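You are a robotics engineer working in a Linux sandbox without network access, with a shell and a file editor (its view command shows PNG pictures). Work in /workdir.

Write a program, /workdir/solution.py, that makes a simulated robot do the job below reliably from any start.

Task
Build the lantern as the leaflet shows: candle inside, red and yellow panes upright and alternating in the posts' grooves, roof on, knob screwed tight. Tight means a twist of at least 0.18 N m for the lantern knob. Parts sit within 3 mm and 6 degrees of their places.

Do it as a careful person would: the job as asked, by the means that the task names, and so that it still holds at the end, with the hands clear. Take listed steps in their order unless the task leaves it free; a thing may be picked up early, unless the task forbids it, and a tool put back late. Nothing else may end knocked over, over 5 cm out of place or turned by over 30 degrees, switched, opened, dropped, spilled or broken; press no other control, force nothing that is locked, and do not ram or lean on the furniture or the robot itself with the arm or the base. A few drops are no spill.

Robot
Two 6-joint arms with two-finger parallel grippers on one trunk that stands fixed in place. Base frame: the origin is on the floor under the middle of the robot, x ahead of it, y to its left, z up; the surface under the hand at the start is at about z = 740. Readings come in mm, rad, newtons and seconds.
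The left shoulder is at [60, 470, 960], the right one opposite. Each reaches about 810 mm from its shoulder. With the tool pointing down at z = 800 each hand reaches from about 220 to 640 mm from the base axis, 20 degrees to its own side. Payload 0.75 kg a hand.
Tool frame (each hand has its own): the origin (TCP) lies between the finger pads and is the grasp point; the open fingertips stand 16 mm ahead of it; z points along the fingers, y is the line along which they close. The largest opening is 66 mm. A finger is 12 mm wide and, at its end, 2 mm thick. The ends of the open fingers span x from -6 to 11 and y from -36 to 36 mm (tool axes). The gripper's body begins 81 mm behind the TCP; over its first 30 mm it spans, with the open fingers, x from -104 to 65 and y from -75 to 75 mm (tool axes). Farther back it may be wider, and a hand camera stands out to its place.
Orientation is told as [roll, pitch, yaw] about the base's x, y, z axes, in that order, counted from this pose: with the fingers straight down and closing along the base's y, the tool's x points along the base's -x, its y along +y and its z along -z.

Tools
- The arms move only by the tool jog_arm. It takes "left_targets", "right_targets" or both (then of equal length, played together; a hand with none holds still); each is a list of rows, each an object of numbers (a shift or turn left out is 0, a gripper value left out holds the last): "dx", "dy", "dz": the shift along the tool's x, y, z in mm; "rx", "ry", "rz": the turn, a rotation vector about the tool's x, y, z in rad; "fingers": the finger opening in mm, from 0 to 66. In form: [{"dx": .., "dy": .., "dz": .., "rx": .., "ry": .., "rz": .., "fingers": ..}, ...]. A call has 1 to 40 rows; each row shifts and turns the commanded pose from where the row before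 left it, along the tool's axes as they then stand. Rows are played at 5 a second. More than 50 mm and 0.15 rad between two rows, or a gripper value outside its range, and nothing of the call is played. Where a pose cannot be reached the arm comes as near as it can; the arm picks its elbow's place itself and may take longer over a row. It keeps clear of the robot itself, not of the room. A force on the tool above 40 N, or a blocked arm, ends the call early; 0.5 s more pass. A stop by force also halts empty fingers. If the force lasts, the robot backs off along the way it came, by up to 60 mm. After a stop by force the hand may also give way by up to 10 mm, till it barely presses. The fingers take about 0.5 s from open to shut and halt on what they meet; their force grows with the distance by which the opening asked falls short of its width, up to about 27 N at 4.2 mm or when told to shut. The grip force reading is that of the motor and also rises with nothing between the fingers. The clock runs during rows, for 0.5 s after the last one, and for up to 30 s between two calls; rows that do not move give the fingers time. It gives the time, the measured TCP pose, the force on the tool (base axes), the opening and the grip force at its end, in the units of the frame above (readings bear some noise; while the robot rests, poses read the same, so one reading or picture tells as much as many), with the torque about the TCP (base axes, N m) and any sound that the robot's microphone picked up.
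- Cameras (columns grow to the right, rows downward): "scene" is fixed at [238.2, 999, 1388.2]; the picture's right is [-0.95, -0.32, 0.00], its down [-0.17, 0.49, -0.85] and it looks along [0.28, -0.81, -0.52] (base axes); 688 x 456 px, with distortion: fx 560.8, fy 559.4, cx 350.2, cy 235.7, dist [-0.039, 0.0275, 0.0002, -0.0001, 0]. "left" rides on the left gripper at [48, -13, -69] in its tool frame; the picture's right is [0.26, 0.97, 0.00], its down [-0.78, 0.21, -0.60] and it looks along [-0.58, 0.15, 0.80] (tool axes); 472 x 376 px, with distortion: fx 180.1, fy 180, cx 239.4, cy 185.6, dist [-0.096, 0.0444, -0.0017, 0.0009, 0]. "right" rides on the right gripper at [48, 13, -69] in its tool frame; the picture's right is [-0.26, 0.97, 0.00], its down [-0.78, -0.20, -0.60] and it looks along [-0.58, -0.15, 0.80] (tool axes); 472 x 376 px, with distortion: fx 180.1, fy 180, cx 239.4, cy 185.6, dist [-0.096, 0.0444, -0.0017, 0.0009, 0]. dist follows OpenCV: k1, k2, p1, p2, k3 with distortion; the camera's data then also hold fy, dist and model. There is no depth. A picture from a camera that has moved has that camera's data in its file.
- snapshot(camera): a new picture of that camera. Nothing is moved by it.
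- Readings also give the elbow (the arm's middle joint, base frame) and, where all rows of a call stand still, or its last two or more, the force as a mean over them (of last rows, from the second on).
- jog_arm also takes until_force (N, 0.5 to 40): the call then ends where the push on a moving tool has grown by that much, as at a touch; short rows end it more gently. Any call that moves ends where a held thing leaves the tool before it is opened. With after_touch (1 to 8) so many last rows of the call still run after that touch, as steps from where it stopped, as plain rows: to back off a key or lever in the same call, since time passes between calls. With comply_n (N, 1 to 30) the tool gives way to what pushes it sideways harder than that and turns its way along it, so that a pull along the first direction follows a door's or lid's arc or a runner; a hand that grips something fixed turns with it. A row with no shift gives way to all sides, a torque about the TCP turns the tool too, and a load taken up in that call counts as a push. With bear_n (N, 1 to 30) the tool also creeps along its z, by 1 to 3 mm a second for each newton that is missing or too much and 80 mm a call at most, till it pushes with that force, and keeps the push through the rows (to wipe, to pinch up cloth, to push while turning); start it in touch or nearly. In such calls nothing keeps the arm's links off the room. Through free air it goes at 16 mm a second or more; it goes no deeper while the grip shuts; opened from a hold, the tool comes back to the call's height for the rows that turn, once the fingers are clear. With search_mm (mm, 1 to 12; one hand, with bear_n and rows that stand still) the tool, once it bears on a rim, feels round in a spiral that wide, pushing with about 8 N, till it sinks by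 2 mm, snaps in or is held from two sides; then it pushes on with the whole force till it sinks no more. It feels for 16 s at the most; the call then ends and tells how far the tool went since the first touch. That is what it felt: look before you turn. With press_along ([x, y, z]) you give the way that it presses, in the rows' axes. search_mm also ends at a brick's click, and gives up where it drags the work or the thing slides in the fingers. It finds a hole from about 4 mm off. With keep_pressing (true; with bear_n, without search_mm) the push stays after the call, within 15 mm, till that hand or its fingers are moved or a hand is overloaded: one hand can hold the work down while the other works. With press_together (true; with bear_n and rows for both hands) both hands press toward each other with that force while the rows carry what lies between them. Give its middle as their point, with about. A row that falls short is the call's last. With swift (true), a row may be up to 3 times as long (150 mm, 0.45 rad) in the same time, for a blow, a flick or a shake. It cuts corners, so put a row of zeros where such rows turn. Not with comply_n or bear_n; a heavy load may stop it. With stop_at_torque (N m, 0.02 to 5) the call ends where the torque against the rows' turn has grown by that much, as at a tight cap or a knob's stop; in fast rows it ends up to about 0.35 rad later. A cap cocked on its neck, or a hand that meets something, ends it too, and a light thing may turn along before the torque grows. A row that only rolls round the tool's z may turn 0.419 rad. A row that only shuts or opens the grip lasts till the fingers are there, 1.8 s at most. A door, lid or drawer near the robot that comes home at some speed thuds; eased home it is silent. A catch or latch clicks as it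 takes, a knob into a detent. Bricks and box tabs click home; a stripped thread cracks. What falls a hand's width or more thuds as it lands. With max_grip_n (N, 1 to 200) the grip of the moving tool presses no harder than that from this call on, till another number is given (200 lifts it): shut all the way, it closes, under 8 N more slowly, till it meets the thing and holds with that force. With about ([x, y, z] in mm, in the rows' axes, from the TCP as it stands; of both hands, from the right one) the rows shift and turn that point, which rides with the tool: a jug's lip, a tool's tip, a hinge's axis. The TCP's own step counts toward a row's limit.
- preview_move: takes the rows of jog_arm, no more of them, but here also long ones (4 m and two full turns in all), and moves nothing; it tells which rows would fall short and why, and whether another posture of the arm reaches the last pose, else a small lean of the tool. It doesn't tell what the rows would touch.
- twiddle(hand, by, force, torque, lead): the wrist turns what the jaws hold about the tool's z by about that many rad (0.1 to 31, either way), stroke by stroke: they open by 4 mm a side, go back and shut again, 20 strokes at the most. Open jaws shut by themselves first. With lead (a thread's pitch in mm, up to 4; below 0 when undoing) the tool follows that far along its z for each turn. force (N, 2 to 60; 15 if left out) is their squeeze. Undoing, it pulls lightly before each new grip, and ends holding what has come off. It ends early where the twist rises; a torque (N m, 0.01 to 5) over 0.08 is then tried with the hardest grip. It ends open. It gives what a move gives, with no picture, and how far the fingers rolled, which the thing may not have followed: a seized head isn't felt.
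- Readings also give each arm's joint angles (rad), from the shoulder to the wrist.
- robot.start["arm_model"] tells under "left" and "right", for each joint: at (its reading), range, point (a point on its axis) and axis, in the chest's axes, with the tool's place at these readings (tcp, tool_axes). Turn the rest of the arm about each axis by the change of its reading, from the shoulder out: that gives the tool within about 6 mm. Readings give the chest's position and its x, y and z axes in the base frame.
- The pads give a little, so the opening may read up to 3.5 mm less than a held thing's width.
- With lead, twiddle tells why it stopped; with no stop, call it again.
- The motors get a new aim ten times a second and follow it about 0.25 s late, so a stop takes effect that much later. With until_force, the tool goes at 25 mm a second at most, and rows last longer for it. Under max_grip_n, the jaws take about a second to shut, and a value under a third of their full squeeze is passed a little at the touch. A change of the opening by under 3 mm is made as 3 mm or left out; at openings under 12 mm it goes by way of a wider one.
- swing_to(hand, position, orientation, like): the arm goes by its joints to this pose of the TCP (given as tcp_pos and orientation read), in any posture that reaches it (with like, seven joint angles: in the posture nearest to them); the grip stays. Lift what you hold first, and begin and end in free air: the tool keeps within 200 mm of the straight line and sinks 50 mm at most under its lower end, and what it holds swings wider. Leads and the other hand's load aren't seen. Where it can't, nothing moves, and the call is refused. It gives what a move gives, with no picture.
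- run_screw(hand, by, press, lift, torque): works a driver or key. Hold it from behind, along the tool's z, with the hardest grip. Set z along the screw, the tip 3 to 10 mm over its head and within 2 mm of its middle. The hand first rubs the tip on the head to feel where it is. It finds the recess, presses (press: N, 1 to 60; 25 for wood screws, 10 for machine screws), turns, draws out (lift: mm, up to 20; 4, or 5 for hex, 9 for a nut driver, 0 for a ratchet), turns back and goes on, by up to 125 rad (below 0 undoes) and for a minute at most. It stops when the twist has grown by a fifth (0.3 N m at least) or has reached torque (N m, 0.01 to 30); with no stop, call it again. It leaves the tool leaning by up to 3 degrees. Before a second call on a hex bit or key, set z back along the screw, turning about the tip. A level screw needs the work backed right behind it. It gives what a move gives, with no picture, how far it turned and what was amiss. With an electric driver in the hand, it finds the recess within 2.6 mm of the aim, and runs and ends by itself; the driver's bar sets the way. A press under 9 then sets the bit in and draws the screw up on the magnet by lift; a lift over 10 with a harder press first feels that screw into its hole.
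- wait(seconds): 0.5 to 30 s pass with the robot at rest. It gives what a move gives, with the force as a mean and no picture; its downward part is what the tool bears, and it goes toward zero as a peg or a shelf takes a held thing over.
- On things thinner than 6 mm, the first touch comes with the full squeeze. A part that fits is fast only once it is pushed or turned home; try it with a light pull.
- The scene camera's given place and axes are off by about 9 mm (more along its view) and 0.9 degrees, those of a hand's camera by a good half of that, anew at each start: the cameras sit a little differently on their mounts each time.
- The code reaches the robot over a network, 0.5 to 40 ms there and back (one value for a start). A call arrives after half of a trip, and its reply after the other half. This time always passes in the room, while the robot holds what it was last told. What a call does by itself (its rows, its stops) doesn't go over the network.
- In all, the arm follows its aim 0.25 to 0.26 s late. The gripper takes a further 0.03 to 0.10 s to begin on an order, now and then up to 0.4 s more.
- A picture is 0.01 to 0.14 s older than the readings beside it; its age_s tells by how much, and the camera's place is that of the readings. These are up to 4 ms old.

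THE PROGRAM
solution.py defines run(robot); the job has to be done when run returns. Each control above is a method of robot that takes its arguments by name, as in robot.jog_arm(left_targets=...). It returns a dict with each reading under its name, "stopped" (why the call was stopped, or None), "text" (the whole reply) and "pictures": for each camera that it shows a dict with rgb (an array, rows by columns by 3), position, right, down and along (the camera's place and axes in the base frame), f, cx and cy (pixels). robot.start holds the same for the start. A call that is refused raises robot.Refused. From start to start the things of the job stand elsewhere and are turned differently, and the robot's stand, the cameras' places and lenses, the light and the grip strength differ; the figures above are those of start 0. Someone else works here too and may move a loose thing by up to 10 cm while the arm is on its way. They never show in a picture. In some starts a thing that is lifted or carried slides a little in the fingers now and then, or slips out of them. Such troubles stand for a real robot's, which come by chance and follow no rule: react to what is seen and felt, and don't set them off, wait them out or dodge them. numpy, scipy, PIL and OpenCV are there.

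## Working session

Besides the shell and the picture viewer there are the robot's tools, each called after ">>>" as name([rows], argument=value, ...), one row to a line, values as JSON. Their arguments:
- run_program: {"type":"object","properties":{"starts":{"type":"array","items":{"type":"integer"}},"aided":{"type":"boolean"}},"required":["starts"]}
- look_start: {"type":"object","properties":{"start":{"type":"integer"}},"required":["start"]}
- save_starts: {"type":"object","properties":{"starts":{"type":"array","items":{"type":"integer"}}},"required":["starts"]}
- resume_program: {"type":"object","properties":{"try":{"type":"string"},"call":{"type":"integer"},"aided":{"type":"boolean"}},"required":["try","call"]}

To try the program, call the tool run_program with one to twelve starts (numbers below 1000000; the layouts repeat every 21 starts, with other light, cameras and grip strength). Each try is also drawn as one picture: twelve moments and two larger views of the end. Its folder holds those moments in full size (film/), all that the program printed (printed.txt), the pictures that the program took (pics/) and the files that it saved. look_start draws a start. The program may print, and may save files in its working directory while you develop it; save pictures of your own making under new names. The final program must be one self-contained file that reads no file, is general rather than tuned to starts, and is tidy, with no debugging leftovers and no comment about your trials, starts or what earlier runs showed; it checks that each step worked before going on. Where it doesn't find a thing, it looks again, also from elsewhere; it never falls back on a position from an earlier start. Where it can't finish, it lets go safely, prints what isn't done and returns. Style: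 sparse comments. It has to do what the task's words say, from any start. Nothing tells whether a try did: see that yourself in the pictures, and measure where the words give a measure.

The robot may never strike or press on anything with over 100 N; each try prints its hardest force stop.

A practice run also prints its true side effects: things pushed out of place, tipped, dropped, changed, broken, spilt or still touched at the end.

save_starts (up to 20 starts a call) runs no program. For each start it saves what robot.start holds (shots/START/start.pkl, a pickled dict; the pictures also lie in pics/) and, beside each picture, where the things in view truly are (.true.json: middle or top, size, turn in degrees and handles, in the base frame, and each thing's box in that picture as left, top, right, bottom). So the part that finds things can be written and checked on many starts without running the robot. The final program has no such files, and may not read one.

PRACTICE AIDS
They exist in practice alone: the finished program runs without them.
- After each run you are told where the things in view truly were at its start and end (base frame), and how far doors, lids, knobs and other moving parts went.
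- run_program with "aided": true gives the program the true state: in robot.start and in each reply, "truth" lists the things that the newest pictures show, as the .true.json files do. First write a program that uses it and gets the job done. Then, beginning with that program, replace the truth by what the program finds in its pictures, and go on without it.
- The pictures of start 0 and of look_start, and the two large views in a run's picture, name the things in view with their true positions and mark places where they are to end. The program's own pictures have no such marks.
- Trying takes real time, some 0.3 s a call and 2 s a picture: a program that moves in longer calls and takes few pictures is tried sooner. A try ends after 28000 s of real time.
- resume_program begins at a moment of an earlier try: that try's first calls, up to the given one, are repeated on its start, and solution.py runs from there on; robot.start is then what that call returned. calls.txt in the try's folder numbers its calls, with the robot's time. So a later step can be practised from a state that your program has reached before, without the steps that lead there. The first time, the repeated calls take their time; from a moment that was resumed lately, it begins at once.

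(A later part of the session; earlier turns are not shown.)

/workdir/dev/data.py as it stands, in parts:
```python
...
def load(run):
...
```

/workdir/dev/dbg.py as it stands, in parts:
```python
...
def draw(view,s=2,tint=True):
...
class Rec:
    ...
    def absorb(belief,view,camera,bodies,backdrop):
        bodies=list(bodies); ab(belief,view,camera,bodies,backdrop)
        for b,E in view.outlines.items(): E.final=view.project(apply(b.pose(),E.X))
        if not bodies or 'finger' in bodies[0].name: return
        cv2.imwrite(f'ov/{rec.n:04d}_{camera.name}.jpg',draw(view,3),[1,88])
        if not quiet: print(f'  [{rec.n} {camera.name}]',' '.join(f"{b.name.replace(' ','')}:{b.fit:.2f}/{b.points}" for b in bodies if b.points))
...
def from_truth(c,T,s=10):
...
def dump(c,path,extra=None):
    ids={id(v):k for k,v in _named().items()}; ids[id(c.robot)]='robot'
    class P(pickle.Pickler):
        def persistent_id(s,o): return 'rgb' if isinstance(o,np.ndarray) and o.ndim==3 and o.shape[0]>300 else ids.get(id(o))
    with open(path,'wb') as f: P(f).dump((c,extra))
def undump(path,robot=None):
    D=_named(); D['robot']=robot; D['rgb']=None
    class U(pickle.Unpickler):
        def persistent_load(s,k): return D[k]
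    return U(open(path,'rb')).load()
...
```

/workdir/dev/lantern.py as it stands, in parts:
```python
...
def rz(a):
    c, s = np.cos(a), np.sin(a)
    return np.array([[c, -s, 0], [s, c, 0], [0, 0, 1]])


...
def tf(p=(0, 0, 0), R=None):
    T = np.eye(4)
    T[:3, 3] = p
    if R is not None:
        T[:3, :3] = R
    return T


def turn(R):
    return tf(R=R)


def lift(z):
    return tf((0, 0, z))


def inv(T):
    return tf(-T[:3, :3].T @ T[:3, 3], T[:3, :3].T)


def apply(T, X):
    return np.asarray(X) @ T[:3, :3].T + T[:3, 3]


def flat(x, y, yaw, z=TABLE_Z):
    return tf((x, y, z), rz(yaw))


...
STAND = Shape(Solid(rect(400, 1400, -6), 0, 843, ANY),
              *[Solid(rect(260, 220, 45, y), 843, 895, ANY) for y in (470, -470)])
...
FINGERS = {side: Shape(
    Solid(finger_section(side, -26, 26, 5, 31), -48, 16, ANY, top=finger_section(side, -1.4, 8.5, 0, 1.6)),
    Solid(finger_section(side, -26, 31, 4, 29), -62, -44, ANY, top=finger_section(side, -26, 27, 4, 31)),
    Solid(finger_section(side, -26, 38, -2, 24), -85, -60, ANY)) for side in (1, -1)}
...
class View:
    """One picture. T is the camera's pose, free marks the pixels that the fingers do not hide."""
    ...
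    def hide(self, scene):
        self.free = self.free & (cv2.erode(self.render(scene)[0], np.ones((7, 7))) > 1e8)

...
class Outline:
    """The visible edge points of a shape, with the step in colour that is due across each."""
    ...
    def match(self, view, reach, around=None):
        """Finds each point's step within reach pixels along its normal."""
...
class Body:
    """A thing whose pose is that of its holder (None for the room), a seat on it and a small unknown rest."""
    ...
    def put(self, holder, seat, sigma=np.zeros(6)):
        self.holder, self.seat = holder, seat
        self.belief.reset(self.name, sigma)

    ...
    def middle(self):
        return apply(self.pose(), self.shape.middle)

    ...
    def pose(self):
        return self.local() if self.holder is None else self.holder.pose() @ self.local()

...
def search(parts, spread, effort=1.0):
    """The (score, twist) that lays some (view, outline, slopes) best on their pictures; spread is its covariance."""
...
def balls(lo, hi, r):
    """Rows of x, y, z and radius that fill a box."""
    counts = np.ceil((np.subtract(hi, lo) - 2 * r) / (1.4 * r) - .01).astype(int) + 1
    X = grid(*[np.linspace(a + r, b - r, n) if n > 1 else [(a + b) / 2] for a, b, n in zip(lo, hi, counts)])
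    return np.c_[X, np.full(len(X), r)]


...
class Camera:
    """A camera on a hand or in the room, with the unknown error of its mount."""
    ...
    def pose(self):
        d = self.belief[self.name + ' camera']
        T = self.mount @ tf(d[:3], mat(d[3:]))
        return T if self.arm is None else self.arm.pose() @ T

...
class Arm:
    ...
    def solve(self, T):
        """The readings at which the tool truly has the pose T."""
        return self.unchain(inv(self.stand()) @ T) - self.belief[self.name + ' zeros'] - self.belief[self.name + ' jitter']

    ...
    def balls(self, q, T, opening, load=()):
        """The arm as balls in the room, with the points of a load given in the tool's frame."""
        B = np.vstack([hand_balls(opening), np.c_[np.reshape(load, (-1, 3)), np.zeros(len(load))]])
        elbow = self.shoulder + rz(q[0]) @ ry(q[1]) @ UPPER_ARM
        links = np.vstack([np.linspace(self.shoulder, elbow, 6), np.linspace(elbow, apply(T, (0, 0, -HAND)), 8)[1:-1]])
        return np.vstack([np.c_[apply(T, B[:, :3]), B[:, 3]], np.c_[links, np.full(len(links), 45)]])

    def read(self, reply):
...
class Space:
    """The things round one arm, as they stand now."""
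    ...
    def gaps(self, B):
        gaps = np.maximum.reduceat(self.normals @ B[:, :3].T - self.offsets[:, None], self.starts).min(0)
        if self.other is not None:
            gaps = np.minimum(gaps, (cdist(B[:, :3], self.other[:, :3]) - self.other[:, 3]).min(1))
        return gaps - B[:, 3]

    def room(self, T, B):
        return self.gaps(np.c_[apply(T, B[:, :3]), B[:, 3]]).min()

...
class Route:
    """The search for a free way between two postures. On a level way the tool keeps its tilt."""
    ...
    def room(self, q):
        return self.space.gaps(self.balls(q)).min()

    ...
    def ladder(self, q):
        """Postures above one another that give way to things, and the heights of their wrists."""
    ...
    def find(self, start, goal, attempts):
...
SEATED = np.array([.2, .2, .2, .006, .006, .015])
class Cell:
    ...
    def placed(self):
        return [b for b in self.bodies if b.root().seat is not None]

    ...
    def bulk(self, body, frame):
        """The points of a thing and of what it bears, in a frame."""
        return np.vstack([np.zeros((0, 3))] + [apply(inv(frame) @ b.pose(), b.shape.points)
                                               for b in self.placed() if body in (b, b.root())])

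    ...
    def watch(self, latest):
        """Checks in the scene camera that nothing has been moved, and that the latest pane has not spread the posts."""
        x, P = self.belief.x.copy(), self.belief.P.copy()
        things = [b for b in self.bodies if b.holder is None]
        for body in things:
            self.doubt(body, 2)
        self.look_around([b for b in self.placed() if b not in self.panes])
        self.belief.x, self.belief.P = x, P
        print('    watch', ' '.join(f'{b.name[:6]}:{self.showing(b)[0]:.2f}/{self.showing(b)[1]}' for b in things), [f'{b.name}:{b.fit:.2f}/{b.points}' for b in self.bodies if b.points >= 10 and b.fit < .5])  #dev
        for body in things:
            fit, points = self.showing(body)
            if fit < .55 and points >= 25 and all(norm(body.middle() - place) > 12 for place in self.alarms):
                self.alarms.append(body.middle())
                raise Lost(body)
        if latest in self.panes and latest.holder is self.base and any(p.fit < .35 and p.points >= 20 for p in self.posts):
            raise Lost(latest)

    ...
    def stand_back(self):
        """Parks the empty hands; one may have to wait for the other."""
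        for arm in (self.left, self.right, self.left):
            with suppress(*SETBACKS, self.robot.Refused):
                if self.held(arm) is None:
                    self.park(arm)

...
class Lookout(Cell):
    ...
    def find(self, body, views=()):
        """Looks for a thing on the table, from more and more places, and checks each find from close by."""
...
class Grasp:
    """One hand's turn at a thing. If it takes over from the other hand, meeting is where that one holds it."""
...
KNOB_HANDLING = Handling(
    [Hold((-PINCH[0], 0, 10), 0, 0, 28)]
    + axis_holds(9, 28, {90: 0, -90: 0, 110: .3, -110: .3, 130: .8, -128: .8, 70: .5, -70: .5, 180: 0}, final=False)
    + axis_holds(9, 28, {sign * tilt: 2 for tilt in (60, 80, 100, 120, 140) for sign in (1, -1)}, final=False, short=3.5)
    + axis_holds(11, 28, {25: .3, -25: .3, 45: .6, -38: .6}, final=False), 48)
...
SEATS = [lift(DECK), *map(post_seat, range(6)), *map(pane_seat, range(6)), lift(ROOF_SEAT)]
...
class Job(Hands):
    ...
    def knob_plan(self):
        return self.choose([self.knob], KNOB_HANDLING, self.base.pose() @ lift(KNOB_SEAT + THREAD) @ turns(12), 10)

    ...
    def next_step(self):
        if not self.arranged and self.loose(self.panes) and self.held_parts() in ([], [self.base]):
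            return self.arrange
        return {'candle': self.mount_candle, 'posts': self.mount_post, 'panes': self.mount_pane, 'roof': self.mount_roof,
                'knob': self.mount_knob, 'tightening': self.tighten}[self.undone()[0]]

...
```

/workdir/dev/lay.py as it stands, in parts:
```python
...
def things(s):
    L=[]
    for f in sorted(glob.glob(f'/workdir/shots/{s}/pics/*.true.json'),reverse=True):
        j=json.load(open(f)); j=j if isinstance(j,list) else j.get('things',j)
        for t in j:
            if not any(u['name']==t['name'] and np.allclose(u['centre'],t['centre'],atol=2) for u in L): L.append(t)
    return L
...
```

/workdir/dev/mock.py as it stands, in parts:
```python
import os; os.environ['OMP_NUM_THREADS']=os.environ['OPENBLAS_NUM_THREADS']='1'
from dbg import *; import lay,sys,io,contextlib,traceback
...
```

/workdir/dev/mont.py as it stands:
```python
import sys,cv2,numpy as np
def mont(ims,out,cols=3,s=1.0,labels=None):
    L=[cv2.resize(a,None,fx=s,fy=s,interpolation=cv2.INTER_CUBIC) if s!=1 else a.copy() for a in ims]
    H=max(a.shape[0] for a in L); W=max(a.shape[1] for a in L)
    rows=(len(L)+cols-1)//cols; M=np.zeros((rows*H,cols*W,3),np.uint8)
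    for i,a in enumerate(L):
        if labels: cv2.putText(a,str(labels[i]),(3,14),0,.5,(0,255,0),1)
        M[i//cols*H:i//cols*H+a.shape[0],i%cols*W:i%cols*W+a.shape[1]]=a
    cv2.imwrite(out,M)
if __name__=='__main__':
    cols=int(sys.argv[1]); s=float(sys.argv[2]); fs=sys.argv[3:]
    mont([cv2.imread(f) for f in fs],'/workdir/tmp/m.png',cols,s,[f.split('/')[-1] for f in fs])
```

View /workdir/tmp/m.png

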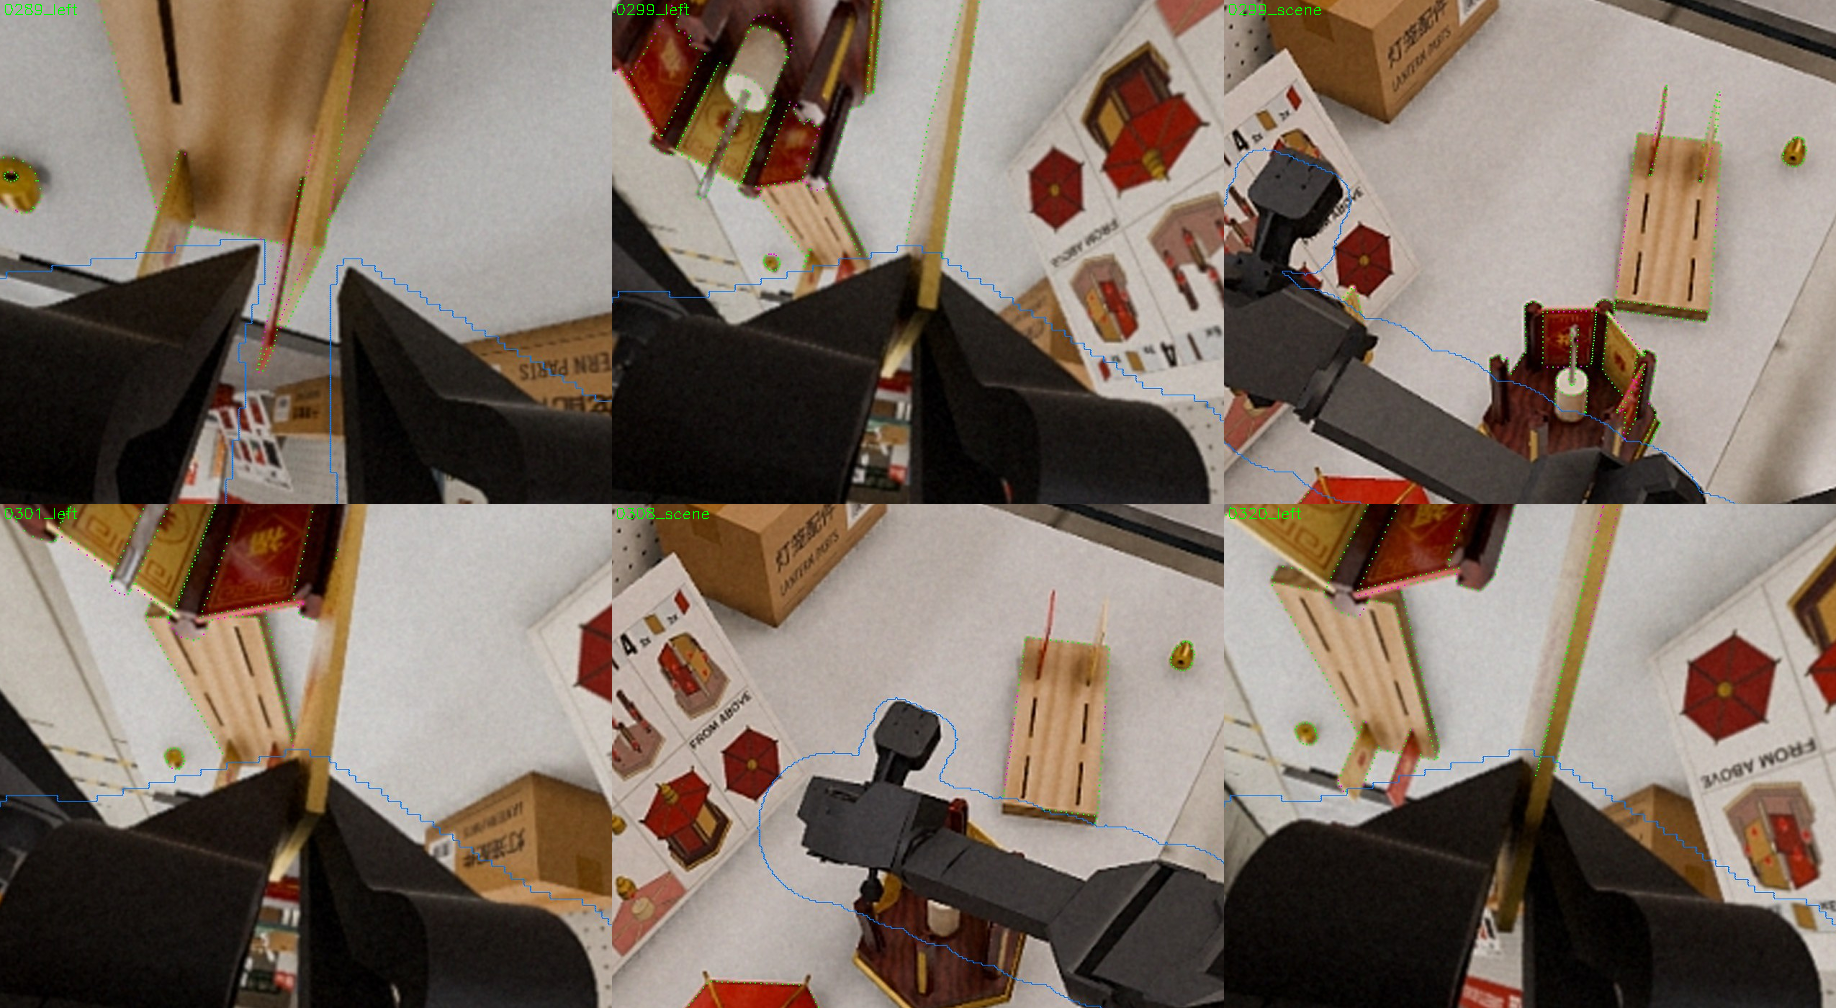

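```bash
cd /workdir && cat > dev/stat1.py <<'E'
import glob,re,numpy as np,collections
np.set_printoptions(precision=2,suppress=True,linewidth=200)
fs=[f for f in sorted(glob.glob('runs/*/out.txt')) if int(f[5:8])>=37]
print(len(fs))
seat=collections.defaultdict(list); shown=collections.defaultdict(list); ins=[]; wide=[]
for f in fs:
    L=open(f).read().splitlines(); cur=None
    for i,l in enumerate(L):
        w=l.replace('[',' ').replace(']',' ').split()
        if not w: continue
        if w[0]=='fetch': cur=w[1]
        if w[0]=='seated': a,b=w[-1].split('/'); seat[w[1]].append((float(a),int(b),f[5:-8]))
        if w[0]=='shown': shown[w[1]].append((float(w[-1]),f[5:-8],L[i+1].split(']',1)[1]))
        if w[0]=='home' and L[i-1].split()[0]=='tried':
            g=lambda s:[float(x) for x in re.search(r'tip=\[(.*?)\]',s)[1].split()]+[float(s.split('Fz=')[1].split()[0])]
            ins.append((cur,f[5:-8],g(L[i-1]),g(l),next((x for x in L[i:i+5] if 'seated' in x or 'TROUBLE' in x),'')))
for k,v in seat.items(): print(k,len(v),'low:',[x for x in v if x[0]<.62 or x[1]<12][:14], sum(x[0]<.6 or x[1]<12 for x in v))
for k,v in shown.items(): print(k,np.percentile([x[0] for x in v],[10,25,50,75,90,97]), 'one-view',sum(len(x[2].split('[')[1].split())<2 for x in v if '[' in x[2]),len(v))
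for k in ('pane','post'):
    A=np.array([x[2]+x[3] for x in ins if x[0]==k]); print(k,len(A)); print(np.percentile(np.abs(A),[50,90,97,100],axis=0))
for x in ins:
    if x[0]=='pane' and (x[2][3]>5.5 or x[3][3]>6 or np.hypot(*x[2][:2])>3): print(x[1:])
E
python3 dev/stat1.py
```

```text
40
candle 26 low: [(0.59, 128, '037_start40'), (0.49, 138, '037_start54'), (0.58, 133, '037_start72'), (0.55, 150, '043_start63'), (0.61, 140, '048_start59'), (0.6, 134, '048_start61')] 4
post 156 low: [(0.52, 33, '037_start49'), (0.0, 0, '043_start46'), (0.55, 25, '043_start70'), (0.0, 0, '043_start76'), (0.61, 16, '048_start59'), (0.0, 0, '048_start97'), (0.53, 22, '048_start97'), (0.0, 0, '051_start62'), (1.0, 10, '053_start34'), (0.0, 0, '053_start41'), (0.0, 0, '053_start83'), (0.6, 23, '053_start85')] 10
pane 154 low: [(0.43, 44, '037_start72'), (0.49, 44, '043_start63'), (0.48, 73, '043_start70'), (0.47, 44, '043_start76'), (0.51, 23, '048_start59'), (0.33, 75, '048_start59'), (0.35, 63, '051_start91'), (0.58, 73, '051_start91'), (0.32, 43, '053_start34'), (0.45, 75, '053_start36'), (0.4, 27, '053_start85')] 11
roof 24 low: [] 0
knob 22 low: [] 0
post [1.4  1.6  2.   2.5  3.1  3.62] one-view 1 93
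pane [1.9  2.4  3.1  3.95 4.4  5.77] one-view 7 111
pane 159
[[  0.6    0.5   99.9    2.4    0.5    0.6    7.4    2.9 ]
 [  1.42   1.22 101.9    3.6    1.4    1.3   14.34   3.92]
 [  2.     1.7  102.45   3.83   4.14   2.    21.13   9.05]
 [  3.8    3.4  102.9    8.1   22.2    3.    43.2   22.2 ]]
post 156
[[ 0.3   0.4   2.2   2.8   0.4   0.5   1.1   6.2 ]
 [ 0.85  1.    3.3   3.65  1.1   1.3   2.1   9.8 ]
 [ 1.23  1.3   4.13  4.3   1.6   1.97  2.37 11.34]
 [ 1.6   3.6   4.6   7.7   3.6   3.6   2.8  15.1 ]]
('043_start63', [-1.1, -0.1, 98.6, 2.4], [-0.3, 0.8, 3.2, 7.8], '   seated pane 3 [-0.1  0.2  0.3] 1.00/96')
('043_start93', [-0.2, -3.4, 99.8, 2.0], [0.2, -1.0, 2.6, 3.5], '   seated pane 0 [ 0.5 -0.5  0.1] 0.85/95')
('051_start62', [0.5, 0.2, 98.5, 2.5], [-0.7, -3.0, 8.1, 10.9], '   seated pane 4 [ 0.5 -0.4  0.5] 1.00/64')
('051_start62', [-0.8, 0.3, 101.1, 2.3], [-1.0, 2.4, 6.2, 8.4], '   seated pane 0 [-0.2  1.   0.3] 0.81/45')
('053_start36', [-3.8, -0.5, 100.6, 8.1], [-9.1, 2.7, 17.0, 6.9], '  TROUBLE 306 the pane 4 sticks @mount_pane/fit/insert/push_home')
('053_start36', [-0.9, -0.3, 101.6, 2.7], [19.4, 1.2, 28.6, 22.2], '  TROUBLE 410 the pane 5 sticks @mount_pane/fit/insert/push_home')
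('053_start36', [-0.9, 0.1, 98.8, 2.3], [22.2, 0.9, 43.2, 21.9], '  TROUBLE 426 the pane 5 sticks @mount_pane/fit/insert/push_home')
('053_start36', [0.2, 1.2, 98.8, 3.2], [20.3, 0.6, 42.4, 21.2], '  TROUBLE 437 the pane 5 sticks @mount_pane/fit/insert/push_home')
('053_start36', [0.2, 0.8, 100.2, 2.6], [9.6, 1.5, 33.8, 13.2], '  TROUBLE 448 the pane 5 sticks @mount_pane/fit/insert/push_home')
('053_start83', [-0.1, -0.7, 98.3, 1.1], [0.4, -0.0, 7.1, 6.2], '   seated pane 5 [-0.  -0.3  0.7] 1.00/104')
```

```bash
cd /workdir && grep -h "confirm " runs/0[345]*/out.txt | grep -v TROUBLE | awk '{printf "%s %s %s; ", $2, ($2=="post"||$2=="pane")?$4:$3, ""}' | fold -w 200; echo; grep -c "confirm " runs/0[345]*/out.txt | grep -v ":0" | tr '\n' ' '; sed -n 1,55p src/b_shapes.py
```

```text
pane 0.93/55 ; pane 1.00/61 ; pane 1.00/68 ; pane 1.00/55 ; pane 0.81/33 ; pane 0.95/62 ; pane 0.85/61 ; pane 1.00/66 ; pane 0.86/62 ; pane 0.10/60 ; pane 0.52/58 ; pane 0.50/51 ; pane 1.00/58 ; knob 
0.88/60 ; pane 0.90/56 ; pane 0.73/49 ; pane 0.66/57 ; pane 0.92/65 ; pane 0.89/58 ; pane 0.95/43 ; pane 0.98/41 ; knob 0.75/62 ; knob 0.82/62 ; knob 0.81/60 ; pane 0.91/72 ; knob 0.66/74 ; knob 0.81/
69 ; knob 0.78/72 ; pane 0.81/57 ; pane 0.46/47 ; pane 0.64/34 ; 
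runs/030_start1/out.txt:4 runs/031_start11/out.txt:1 runs/031_start13/out.txt:3 runs/031_start19/out.txt:5 runs/032_start31/out.txt:1 runs/037_start49/out.txt:2 runs/043_start69/out.txt:1 runs/043_start70/out.txt:3 runs/043_start76/out.txt:1 runs/043_start93/out.txt:1 runs/048_start58/out.txt:1 runs/048_start59/out.txt:1 runs/048_start61/out.txt:1 runs/048_start97/out.txt:3 runs/051_start62/out.txt:1 runs/053_start38/out.txt:2 # ---------------------------------------------------------------- the parts

# Colours are relative to the white of the table; ANY stands for one that cannot be foreseen.
WOOD, GOLD, RED, PINE = (.5, .26, .22), (.82, .6, .15), (.8, .16, .1), (.9, .73, .5)
YELLOW, STEEL = (1.05, .85, .42), (.7, .68, .65)
BLACK, GREY, ANY = (.05, .03, .03), (.2, .19, .18), (np.nan,) * 3

DECK, ROD_TOP, POST_RING = 29.0, 200.0, 72.0
TENON, POST_TOP = 14.0, 112.0
PANE_WIDTH, PANE_HEIGHT = 62.0, 108.0
CANDLE_HEIGHT, ROOF_HEIGHT = 70.0, 56.0


def lathe(colour, *profile, sides=16, lid=None):
    return [Solid(ring(r0, sides), z0, z1, colour, top=ring(r1, sides), smooth=True, lid=lid)
            for (r0, z0), (r1, z1) in zip(profile, profile[1:])]


BASE = Shape(
    Solid(ring(100, 6), 0, 5.9, GOLD), Solid(ring(92.9, 6), 5.9, DECK, WOOD),
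    *lathe(STEEL, (3, DECK), (3, ROD_TOP), sides=12),
    *[Solid(rect(11.7, 7.6, POST_RING), DECK - 1, DECK + .02, BLACK, at=turn(rz(a))) for a in circle(6)])
ROOF = Shape(
    Solid(ring(104, 6), 9, 12, RED), Solid(ring(104, 6), 12, 38, RED, top=ring(17, 6)),
    *lathe(ANY, (17, 33), (17, ROOF_HEIGHT), sides=24, lid=GOLD),
    *[Solid(rect(14, 5, 105), 3, 16, GOLD, at=turn(rz(a)), mute=True) for a in circle(6)])
POST_RACK = Shape(Solid(rect(100.2, 170), 0, 22.3, PINE))
PANE_RACK = Shape(Solid(rect(270.2, 110), 0, 20.3, PINE))
POST = Shape(*[Solid(section, 0, POST_TOP, WOOD) for section in (
    [(9, -5.2), (9, 5.2), (0, 10.4), (0, -10.4)], [(0, 10.4), (-2.8, 8.8), (0, 4)], [(0, -4), (-2.8, -8.8), (0, -10.4)],
    [(-3.7, -2.5), (-3.7, 2.5), (-6.2, 6.8), (-9, 5.2), (-9, -5.2), (-6.2, -6.8)],
    [(0, -4.6), (0, 4.6), (-3.8, 2.5), (-3.8, -2.5)])],
    Solid(rect(11, 7), 2 - TENON, 0, WOOD), Solid(rect(7.5, 3.5), -TENON, 2 - TENON, WOOD, top=rect(11, 7)))
PANES = {colour: Shape(Solid(rect(PANE_WIDTH, 3), 0, PANE_HEIGHT, colour)) for colour in (RED, YELLOW, ANY)}
CANDLE, LYING_CANDLE = [Shape(
    *lathe(GOLD, (16.8, 0), (16.8, 15.2)), *lathe(side, (16.2, 15.2), (16.2, CANDLE_HEIGHT), lid=lid),
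    *lathe(GREY, (3.7, CANDLE_HEIGHT - 1), (3.7, CANDLE_HEIGHT + .02), sides=12))
    for side, lid in (((1.13, 1.06, .95), (1.15, 1.12, 1.08)), ((1.3, 1.24, 1.15), (.85, .78, .68)))]
KNOB = Shape(*lathe(GOLD, (13.8, 0), (13.8, 18.2), (6.4, 25.5), (7.8, 32), (.6, 40.4)),
             *lathe(BLACK, (3.6, -.02), (3.6, 1), sides=12))
STAND = Shape(Solid(rect(400, 1400, -6), 0, 843, ANY),
              *[Solid(rect(260, 220, 45, y), 843, 895, ANY) for y in (470, -470)])


def finger_section(side, x0, x1, y0, y1):
    return rect(x1 - x0, y1 - y0, (x0 + x1) / 2, side * (y0 + y1) / 2)


FINGERTIPS = {side: Shape(
    Solid(finger_section(side, -12, 14.4, 3, 14.8), -14, 16, GREY, top=finger_section(side, -1.4, 8.5, .1, 1.6)),
    Solid(finger_section(side, -14, 16, 2, 17), -20, -13, ANY, mute=True)) for side in (1, -1)}
FINGERS = {side: Shape(
    Solid(finger_section(side, -26, 26, 5, 31), -48, 16, ANY, top=finger_section(side, -1.4, 8.5, 0, 1.6)),
    Solid(finger_section(side, -26, 31, 4, 29), -62, -44, ANY, top=finger_section(side, -26, 27, 4, 31)),
    Solid(finger_section(side, -26, 38, -2, 24), -85, -60, ANY)) for side in (1, -1)}
```

```bash
cd /workdir/dev && cat > v112.py <<'E'
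import os; os.environ['OMP_NUM_THREADS']=os.environ['OPENBLAS_NUM_THREADS']='1'
from dbg import *; import json,lay
from mont import mont
class Fake:
    Refused=Exception
    def __init__(s,st): s.start=st
ims=[]
for n in ('241','247','249','251','253'):
  for mode in (0,1):
    c=Job(Fake(pickle.load(open('/workdir/shots/7/start.pkl','rb')))); from_truth(c,lay.things(7),1)
    c.base.put(None,flat(377,127,np.arctan2(151-127,445-377)),[1,1,0,0,0,.01])
    for p,seat in zip([c.candle,*c.posts],SEATS): p.put(c.base,seat,SEATED)
    J=json.load(open(f'/workdir/runs/052_start112/pics/{n}_left.json')); J['rgb']=cv2.imread(f'/workdir/runs/052_start112/pics/{n}_left.png')[...,::-1]
    v=View(J); cam=Camera(c.belief,'x',None,v.told,[8,8,8,.04,.04,.04])
    T=v.told@inv(c.left.camera.mount); op=32 if n=='241' else 60
    v.hide([(FINGERS[s],T@tf((0,s*op/2,0))) for s in (1,-1)])
    st=Body(c.belief,'stand',STAND); st.put(None,np.eye(4))
    for _ in range(2): absorb(c.belief,v,cam,c.placed() if _ else [c.base],c.placed()+[st]*mode)
    print(n,mode,[f'{b.name}:{b.fit:.2f}/{b.points}' for b in [c.base,*c.posts]])
    if mode:
        v.outlines={b:Outline(v,b.shape,b.pose(),[(o.shape,o.pose()) for o in c.placed()+[st] if o is not b]) for b in [c.base,*c.posts]}
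        for o in v.outlines.values(): o.match(v,1.5)
        ims.append(draw(v,3)[:800,300:1100])
mont(ims[:3],'/workdir/tmp/m.png',3,.8)
E
python3 v112.py
```

```text
241 0 ['base:0.88/227', 'post 0:0.89/34', 'post 1:0.78/30', 'post 2:0.49/25', 'post 3:0.97/31', 'post 4:0.00/0', 'post 5:0.99/128']
241 1 ['base:0.93/204', 'post 0:0.89/34', 'post 1:0.77/29', 'post 2:0.00/0', 'post 3:0.00/0', 'post 4:0.00/0', 'post 5:0.99/128']Traceback (most recent call last):
  File "/workdir/dev/v112.py", line 22, in <module>
    for o in v.outlines.values(): o.match(v,1.5)
                                  ~~~~~~~^^^^^^^
  File "/workdir/dev/lantern.py", line 414, in match
    profile = sample(view.tone, uv).mean(2)
              ~~~~~~^^^^^^^^^^^^^^^
  File "/workdir/dev/lantern.py", line 354, in sample
    maps = uv.reshape(len(uv), -1, 2).astype(np.float32)
           ~~~~~~~~~~^^^^^^^^^^^^^^^^
ValueError: cannot reshape array of size 0 into shape (0,newaxis,2)
```

View /workdir/tmp/m.png

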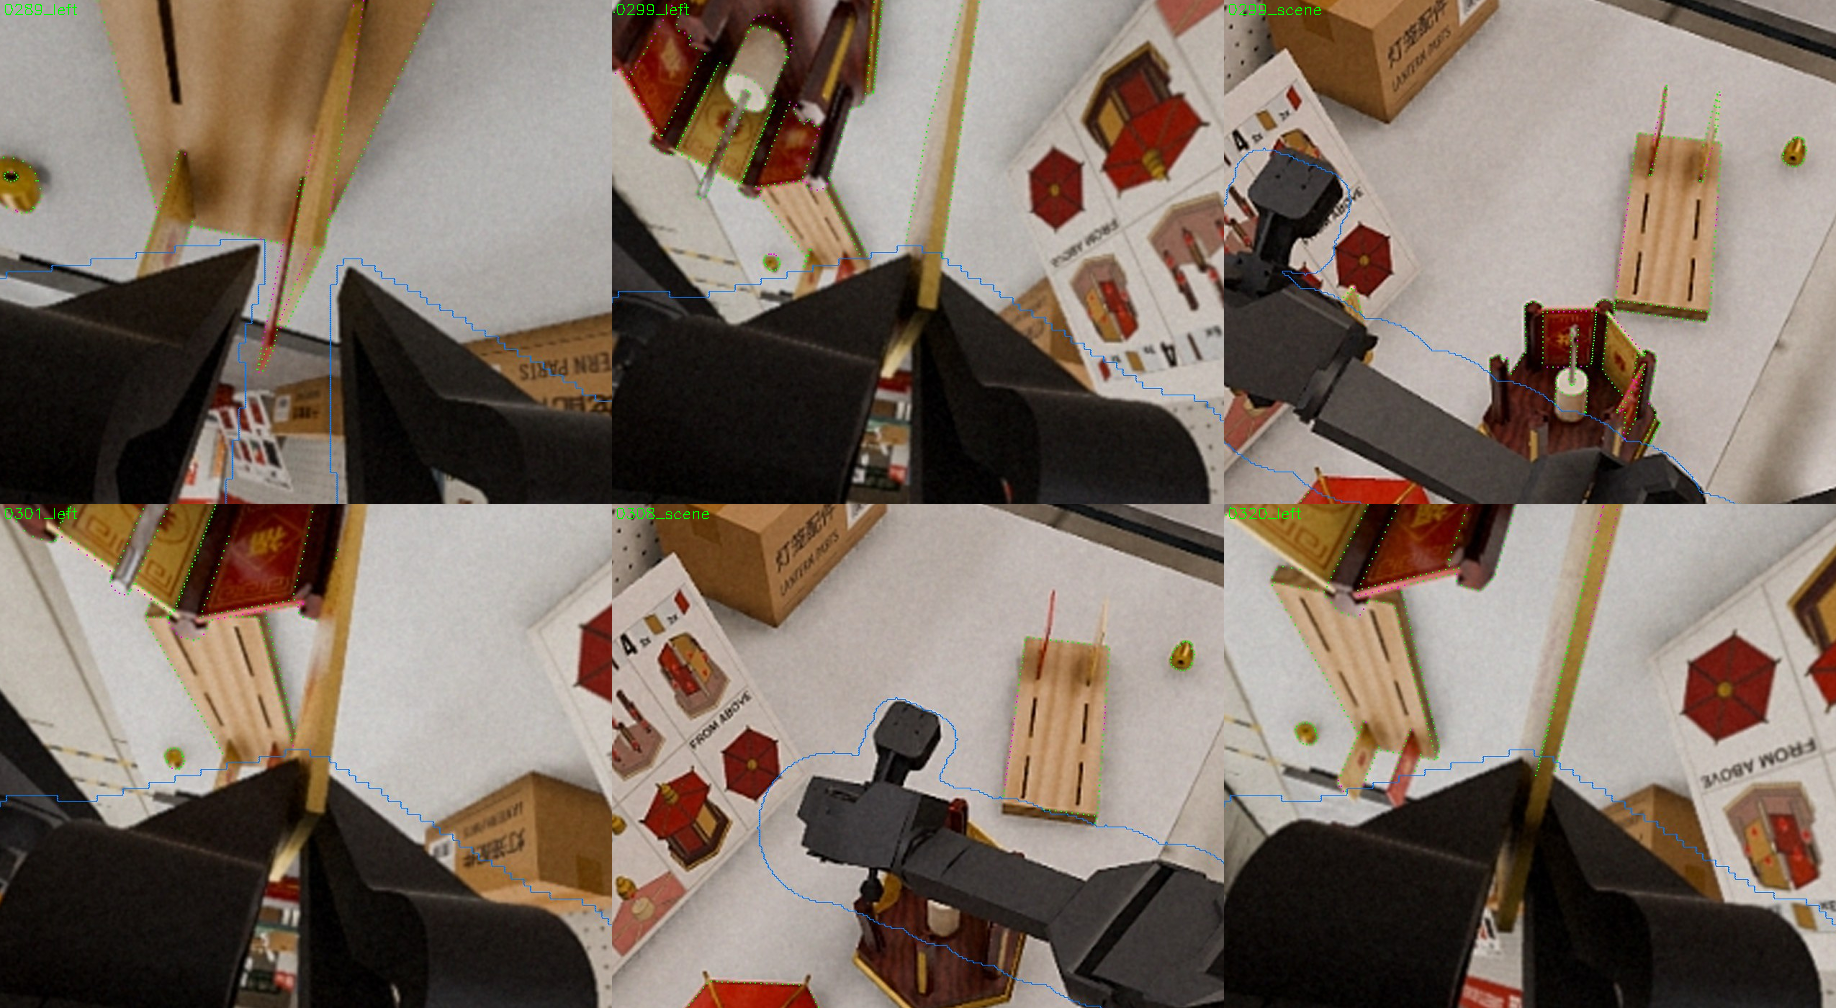

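```bash
cd /workdir/dev && python3 - <<'E'
s=open('v112.py').read(); s=s[:s.index('    if mode:\n')]; open('v112.py','w').write(s)
E
python3 v112.py; cat > m14.py <<'E'
from mock import *
import glob,re
L=open('/workdir/runs/053_start85/out.txt').read()
n=re.findall(r'STEP mount_knob call (\d+)',L); print(n, re.findall('fetch knob.*',L))
for xy in [(542,417),(545,412),(538,420)]:
  for m in (0,3):
    c=undump(f'/workdir/runs/053_start85/ck/c{n[0]}.pkl',Fake(None))[0]
    c.stand_back(); c.knob.put(None,flat(*xy,.3)); c.knob.tumbled=True; c.mishaps[c.left,KNOB_HANDLING.holds[0]]=m
    try: c.next_step()()
    except Trouble as e: print(e)
print(c.span)
E
python3 m14.py
```

```text
241 0 ['base:0.88/227', 'post 0:0.89/34', 'post 1:0.78/30', 'post 2:0.49/25', 'post 3:0.97/31', 'post 4:0.00/0', 'post 5:0.99/128']
241 1 ['base:0.93/204', 'post 0:0.89/34', 'post 1:0.77/29', 'post 2:0.00/0', 'post 3:0.00/0', 'post 4:0.00/0', 'post 5:0.99/128']
247 0 ['base:0.86/189', 'post 0:0.90/36', 'post 1:0.00/0', 'post 2:0.11/11', 'post 3:0.93/37', 'post 4:0.95/37', 'post 5:0.94/75']
247 1 ['base:0.91/170', 'post 0:0.89/36', 'post 1:0.00/0', 'post 2:0.00/0', 'post 3:1.00/9', 'post 4:0.95/37', 'post 5:0.94/75']
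249 0 ['base:0.89/180', 'post 0:0.61/62', 'post 1:0.94/33', 'post 2:0.65/20', 'post 3:0.28/19', 'post 4:0.99/21', 'post 5:0.85/68']
249 1 ['base:0.92/163', 'post 0:0.64/62', 'post 1:0.94/33', 'post 2:0.84/16', 'post 3:0.00/0', 'post 4:0.99/21', 'post 5:0.91/68']
251 0 ['base:0.93/217', 'post 0:0.00/0', 'post 1:0.74/34', 'post 2:0.00/0', 'post 3:0.55/20', 'post 4:0.78/38', 'post 5:0.96/95']
251 1 ['base:0.93/217', 'post 0:0.00/0', 'post 1:0.74/34', 'post 2:0.00/0', 'post 3:0.55/20', 'post 4:0.78/38', 'post 5:0.96/95']
253 0 ['base:0.98/207', 'post 0:0.61/22', 'post 1:0.97/15', 'post 2:0.00/0', 'post 3:0.93/22', 'post 4:0.98/47', 'post 5:0.98/63']
253 1 ['base:0.98/207', 'post 0:0.61/22', 'post 1:0.97/15', 'post 2:0.00/0', 'post 3:0.93/22', 'post 4:0.98/47', 'post 5:0.98/63']
['429'] ['fetch knob 7.3 r-128>l0 [454. 195. 934.]']
fetch knob 0.3 l0 [454. 195. 934.]
   seated knob [0. 0. 0.] 0.00/0
fetch knob 3.3 l0 [454. 195. 934.]
   seated knob [0. 0. 0.] 0.00/0
fetch knob 1.3 l0 [454. 195. 934.]
   seated knob [0. 0. 0.] 0.00/0
fetch knob 4.3 l0 [454. 195. 934.]
   seated knob [0. 0. 0.] 0.00/0
fetch knob 0.3 l0 [454. 195. 934.]
   seated knob [0. 0. 0.] 0.00/0
fetch knob 3.3 l0 [454. 195. 934.]
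   seated knob [0. 0. 0.] 0.00/0
[[ 301.93 -295.48]
 [ 695.73  568.95]]
```

```bash
cd /workdir && cat > solution.py <<'E'
def run(robot):
    import pickle
    s = robot.start
    pickle.dump({k: v for k, v in s.items() if k != 'pictures'}, open('s.pkl', 'wb'))
    print({k: s[k] for k in s if 'joint' in k or 'tcp_pos' in k or 'width' in k})
    raise SystemExit('probe only')
E
```

```text
(no output)
```

>>> resume_program(try="052_start85", call=508)

```text
start 85: the program crashed; ended at 1043 s after 0 calls; force stops 0; side effects: lantern knob is still touched; picture: runs/054_start85/film.png
truly, at the start (base frame, mm): lantern base middle [545.0, 167.0, 840.0], turned -120.0 degrees; battery candle middle [320.0, 146.0, 775.0], turned -98.0 degrees; lantern post middle [338.0, 455.0, 811.0], turned 179.0 degrees; lantern post middle [337.0, 400.0, 811.0], turned 179.0 degrees; lantern post middle [336.0, 345.0, 811.0], turned 179.0 degrees; lantern post middle [388.0, 454.0, 811.0], turned 179.0 degrees; lantern post middle [387.0, 399.0, 811.0], turned 179.0 degrees; lantern post middle [386.0, 344.0, 811.0], turned 179.0 degrees; yellow lantern pane middle [380.0, -83.0, 802.0], turned -64.0 degrees; red lantern pane middle [421.0, -166.0, 802.0], turned -64.0 degrees; yellow lantern pane middle [462.0, -250.0, 802.0], turned -64.0 degrees; red lantern pane middle [437.0, -55.0, 802.0], turned -64.0 degrees; yellow lantern pane middle [478.0, -138.0, 802.0], turned -64.0 degrees; red lantern pane middle [519.0, -222.0, 802.0], turned -64.0 degrees; lantern roof middle [591.0, 455.0, 768.0], turned 92.0 degrees; lantern knob middle [684.0, -180.0, 754.0], turned 49.0 degrees
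truly, at the end (base frame, mm): lantern base middle [458.0, 193.0, 840.0], turned -161.0 degrees; battery candle middle [458.0, 192.0, 805.0], turned 76.0 degrees; lantern post middle [472.0, 263.0, 817.0], turned 80.0 degrees; lantern post middle [391.0, 169.0, 817.0], turned -160.0 degrees; lantern post middle [513.0, 145.0, 817.0], turned -41.0 degrees; lantern post middle [526.0, 216.0, 817.0], turned 19.0 degrees; lantern post middle [404.0, 240.0, 817.0], turned 139.0 degrees; lantern post middle [445.0, 122.0, 817.0], turned -102.0 degrees; yellow lantern pane middle [520.0, 181.0, 824.0], turned -100.0 degrees; red lantern pane middle [500.0, 240.0, 824.0], turned 139.0 degrees; yellow lantern pane middle [438.0, 252.0, 824.0], turned -162.0 degrees; red lantern pane middle [479.0, 134.0, 824.0], turned 19.0 degrees; yellow lantern pane middle [418.0, 146.0, 824.0], turned 139.0 degrees; red lantern pane middle [398.0, 205.0, 824.0], turned 78.0 degrees; lantern roof middle [459.0, 192.0, 900.0], turned 79.0 degrees; lantern knob middle [537.0, 417.0, 775.0], turned -165.0 degrees
{'left_tcp_pos': [537.3, 414.6, 773.3], 'left_grip_width': 27.7, 'left_joint angles': [0.138, 0.696, 0.0, 1.515, -0.066, 0.923, 1.562], 'right_tcp_pos': [335.8, -517.7, 1054.4], 'right_grip_width': 59.7, 'right_joint angles': [-0.22, -0.272, 0.0, 1.88, 0.07, 1.518, -0.192]}
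probe only
```

```bash
cd /workdir && cp dev/final_052.py solution.py
```

```text
(no output)
```

```bash
cd /workdir/dev && cat > m14.py <<'E'
from mock import *
s=pickle.load(open('/workdir/runs/054_start85/s.pkl','rb'))
for yaw in np.arange(0,1.05,.1):
    c=undump(f'/workdir/runs/053_start85/ck/c429.pkl',Fake(None))[0]
    c.base.put(None,c.base.pose()@turn(rz(yaw)))
    for a in c.arms: a.read(s)
    h=KNOB_HANDLING.holds[0]; c.knob.put(c.left,inv(h.pose)); c.knob.grasp=Grasp(c.left,h,np.eye(4)); c.knob.home=None,flat(542,417,0)
    r=Route(Space(c,c.left),28,c.bulk(c.knob,c.left.pose())); p=c.knob_plan(); g=c.left.solve(lift(26.5)@p.target@h.pose)
    print(c.knob.pose()[:3,3],round(r.room(c.left.q),1),len(r.ladder(c.left.q)[0]),g,round(r.room(g),1),len(r.ladder(g)[0]),[r.find(c.left.q,g,n) is not None for n in (3,6,12,40)])
E
python3 m14.py
```

```text
[533.54 419.54 752.95] 6.1 1 [-0.64  0.43  1.24  0.05  1.43  0.12] 20.0 11 [False, False, False, False]
[533.54 419.54 752.95] 5.9 21 [-0.64  0.43  1.24  0.05  1.43  0.02] 20.0 11 [True, True, True, True]
[533.54 419.54 752.95] 5.9 21 [-0.64  0.43  1.24  0.05  1.43 -0.08] 20.0 11 [True, True, True, True]
[533.54 419.54 752.95] 6.1 21 [-0.64  0.43  1.24  0.05  1.43 -0.18] 20.0 11 [True, True, True, True]
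[533.54 419.54 752.95] 6.1 21 [-0.64  0.43  1.24  0.05  1.43  0.24] 20.0 11 [True, True, True, True]
[533.54 419.54 752.95] 6.7 21 [-0.64  0.43  1.24  0.05  1.43  0.14] 20.0 11 [True, True, True, True]
[533.54 419.54 752.95] 6.8 1 [-0.64  0.43  1.24  0.05  1.43  0.04] 20.0 11 [False, False, False, False]
[533.54 419.54 752.95] 6.7 1 [-0.64  0.43  1.24  0.05  1.43 -0.06] 20.0 11 [False, False, False, False]
[533.54 419.54 752.95] 6.5 1 [-0.64  0.43  1.24  0.05  1.43 -0.16] 20.0 11 [False, False, False, False]
[533.54 419.54 752.95] 6.1 1 [-0.64  0.43  1.24  0.05  1.43 -0.26] 20.0 11 [False, False, False, False]
[533.54 419.54 752.95] 6.1 1 [-0.64  0.43  1.24  0.05  1.43  0.17] 20.0 11 [False, False, False, False]
```

```bash
cd /workdir/dev && cat >> m14.py <<'E'
B=r.balls(c.left.q); g=r.space.gaps(B); k=g.argmin(); print(B[k],apply(inv(c.left.pose()),B[k,:3]),c.left.pose(),c.left.q)
for b in c.bodies: print(b.name,b.middle(),b.holder and b.holder.name,end='; ')
E
python3 m14.py | tail -7
```

```text
[533.54 419.54 752.95] 6.1 1 [-0.64  0.43  1.24  0.05  1.43 -0.26] 20.0 11 [False, False, False, False]
[533.54 419.54 752.95] 6.1 1 [-0.64  0.43  1.24  0.05  1.43  0.17] 20.0 11 [False, False, False, False]
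[469.57 399.26 865.41  12.5 ] [ 25.5  65.5 -90.5] [[ -0.11  -0.99  -0.04 534.25]
 [ -0.99   0.11   0.02 419.14]
 [ -0.02   0.04  -1.   772.93]
 [  0.     0.     0.     1.  ]] [-0.14  0.7   1.52  0.07  0.92 -1.56]
base [454.08 194.91 840.  ] None; roof [454.08 194.91 901.5 ] base; candle [453.49 194.38 804.23] base; knob [534.26 419.14 773.12] left; post rack [358.99 400.78 751.15] None; pane rack [ 449.99 -150.47  750.15] None; post 0 [471.34 265.14 816.77] base; post 1 [436.84 125.37 817.07] base; post 2 [523.36 215.29 816.75] base; post 3 [401.99 244.78 816.98] base; post 4 [385.   174.54 816.91] base; post 5 [506.25 145.2  817.08] base; pane 0 [497.35 240.49 823.56] base; pane 1 [411.05 150.38 823.17] base; pane 2 [393.49 209.56 823.93] base; pane 3 [514.45 180.35 823.37] base; pane 4 [471.65 135.08 823.  ] base; pane 5 [436.32 254.81 823.42] base; 
```

```bash
cd /workdir && sed -n 1,20p src/a_geom.py; sed -n 135,189p src/a_geom.py
```

```text
"""Builds the festival lantern: candle, posts, panes, roof, knob. Lengths in mm, angles in rad."""
from collections import Counter
from contextlib import contextmanager, suppress
from copy import copy
from functools import lru_cache
from heapq import heappop, heappush
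from itertools import islice, product, takewhile

import cv2
import numpy as np
from scipy.ndimage import map_coordinates
from scipy.spatial import ConvexHull
from scipy.spatial.distance import cdist
from scipy.spatial.transform import Rotation

TABLE_Z = 740.0
SIXTH = np.pi / 3
UP = np.array([0.0, 0.0, 1.0])
DOWN = np.diag([-1.0, 1.0, -1.0])

def wrap(a, period=2 * np.pi):
    return (a + period / 2) % period - period / 2


def grid(*axes):
    return np.stack(np.meshgrid(*axes, indexing='ij'), -1).reshape(-1, len(axes))


def ring(r, n):
    return r * np.c_[np.cos(circle(n)), np.sin(circle(n))]


def rect(length, width, x=0.0, y=0.0):
    return np.array([[1, -1], [1, 1], [-1, 1], [-1, -1]]) * [length / 2, width / 2] + [x, y]


class Solid:
    """A convex prism or frustum. Its edges are looked for in pictures unless it is mute."""

    def __init__(self, poly, z0, z1, colour, top=None, at=None, smooth=False, mute=False, lid=None):
        n = len(poly)
        lo = np.c_[poly, np.broadcast_to(z0, n)].astype(float)
        hi = np.c_[poly if top is None else top, np.broadcast_to(z1, n)].astype(float)
        if at is not None:
            lo, hi = apply(at, lo), apply(at, hi)
        i = np.arange(n)
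        j = np.roll(i, -1)
        sides = unit(np.cross(hi[j] - lo, hi - lo[j]))
        up, down = (unit(np.cross(v[n // 3] - v[0], v[2 * n // 3] - v[0])) for v in (hi, lo))
        self.normals = np.vstack([sides, up, -down])
        self.offsets = np.r_[(sides * lo).sum(1), up @ hi[0], -down @ lo[0]]
        light = np.full(n + 2, .85) if smooth else .75 + .25 * np.clip(self.normals[:, 2], 0, 1)
        self.colour, self.colours = colour, np.outer(light, colour)
        self.colours[n] = lid or self.colours[n]
        self.corners = np.vstack([lo, hi])
        k = 0 if mute else 3 * n
        self.a = np.vstack([hi, lo, lo[j]])[:k]
        self.b = np.vstack([hi[j], lo[j], hi[j]])[:k]
        self.n1 = self.normals[np.r_[i, i, i]][:k]
        self.n2 = self.normals[np.r_[[n] * n, [n + 1] * n, j]][:k]
        self.smooth = np.r_[[False] * 2 * n, [smooth] * n][:k]


class Shape:
    def __init__(self, *solids):
        self.solids = solids
        for key in ('a', 'b', 'n1', 'n2', 'smooth', 'corners'):
            setattr(self, key, np.concatenate([getattr(s, key) for s in solids]))
        self.middle = (self.corners.min(0) + self.corners.max(0)) / 2
        self.radius = norm(self.corners - self.middle).max()
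        along = [np.linspace(a, b, int(norm(b - a) / 9) + 2) for a, b in zip(self.a, self.b)]
        points = np.vstack([self.corners, *along])
        self.points = points[np.unique(np.round(points / 5), axis=0, return_index=True)[1]]
```

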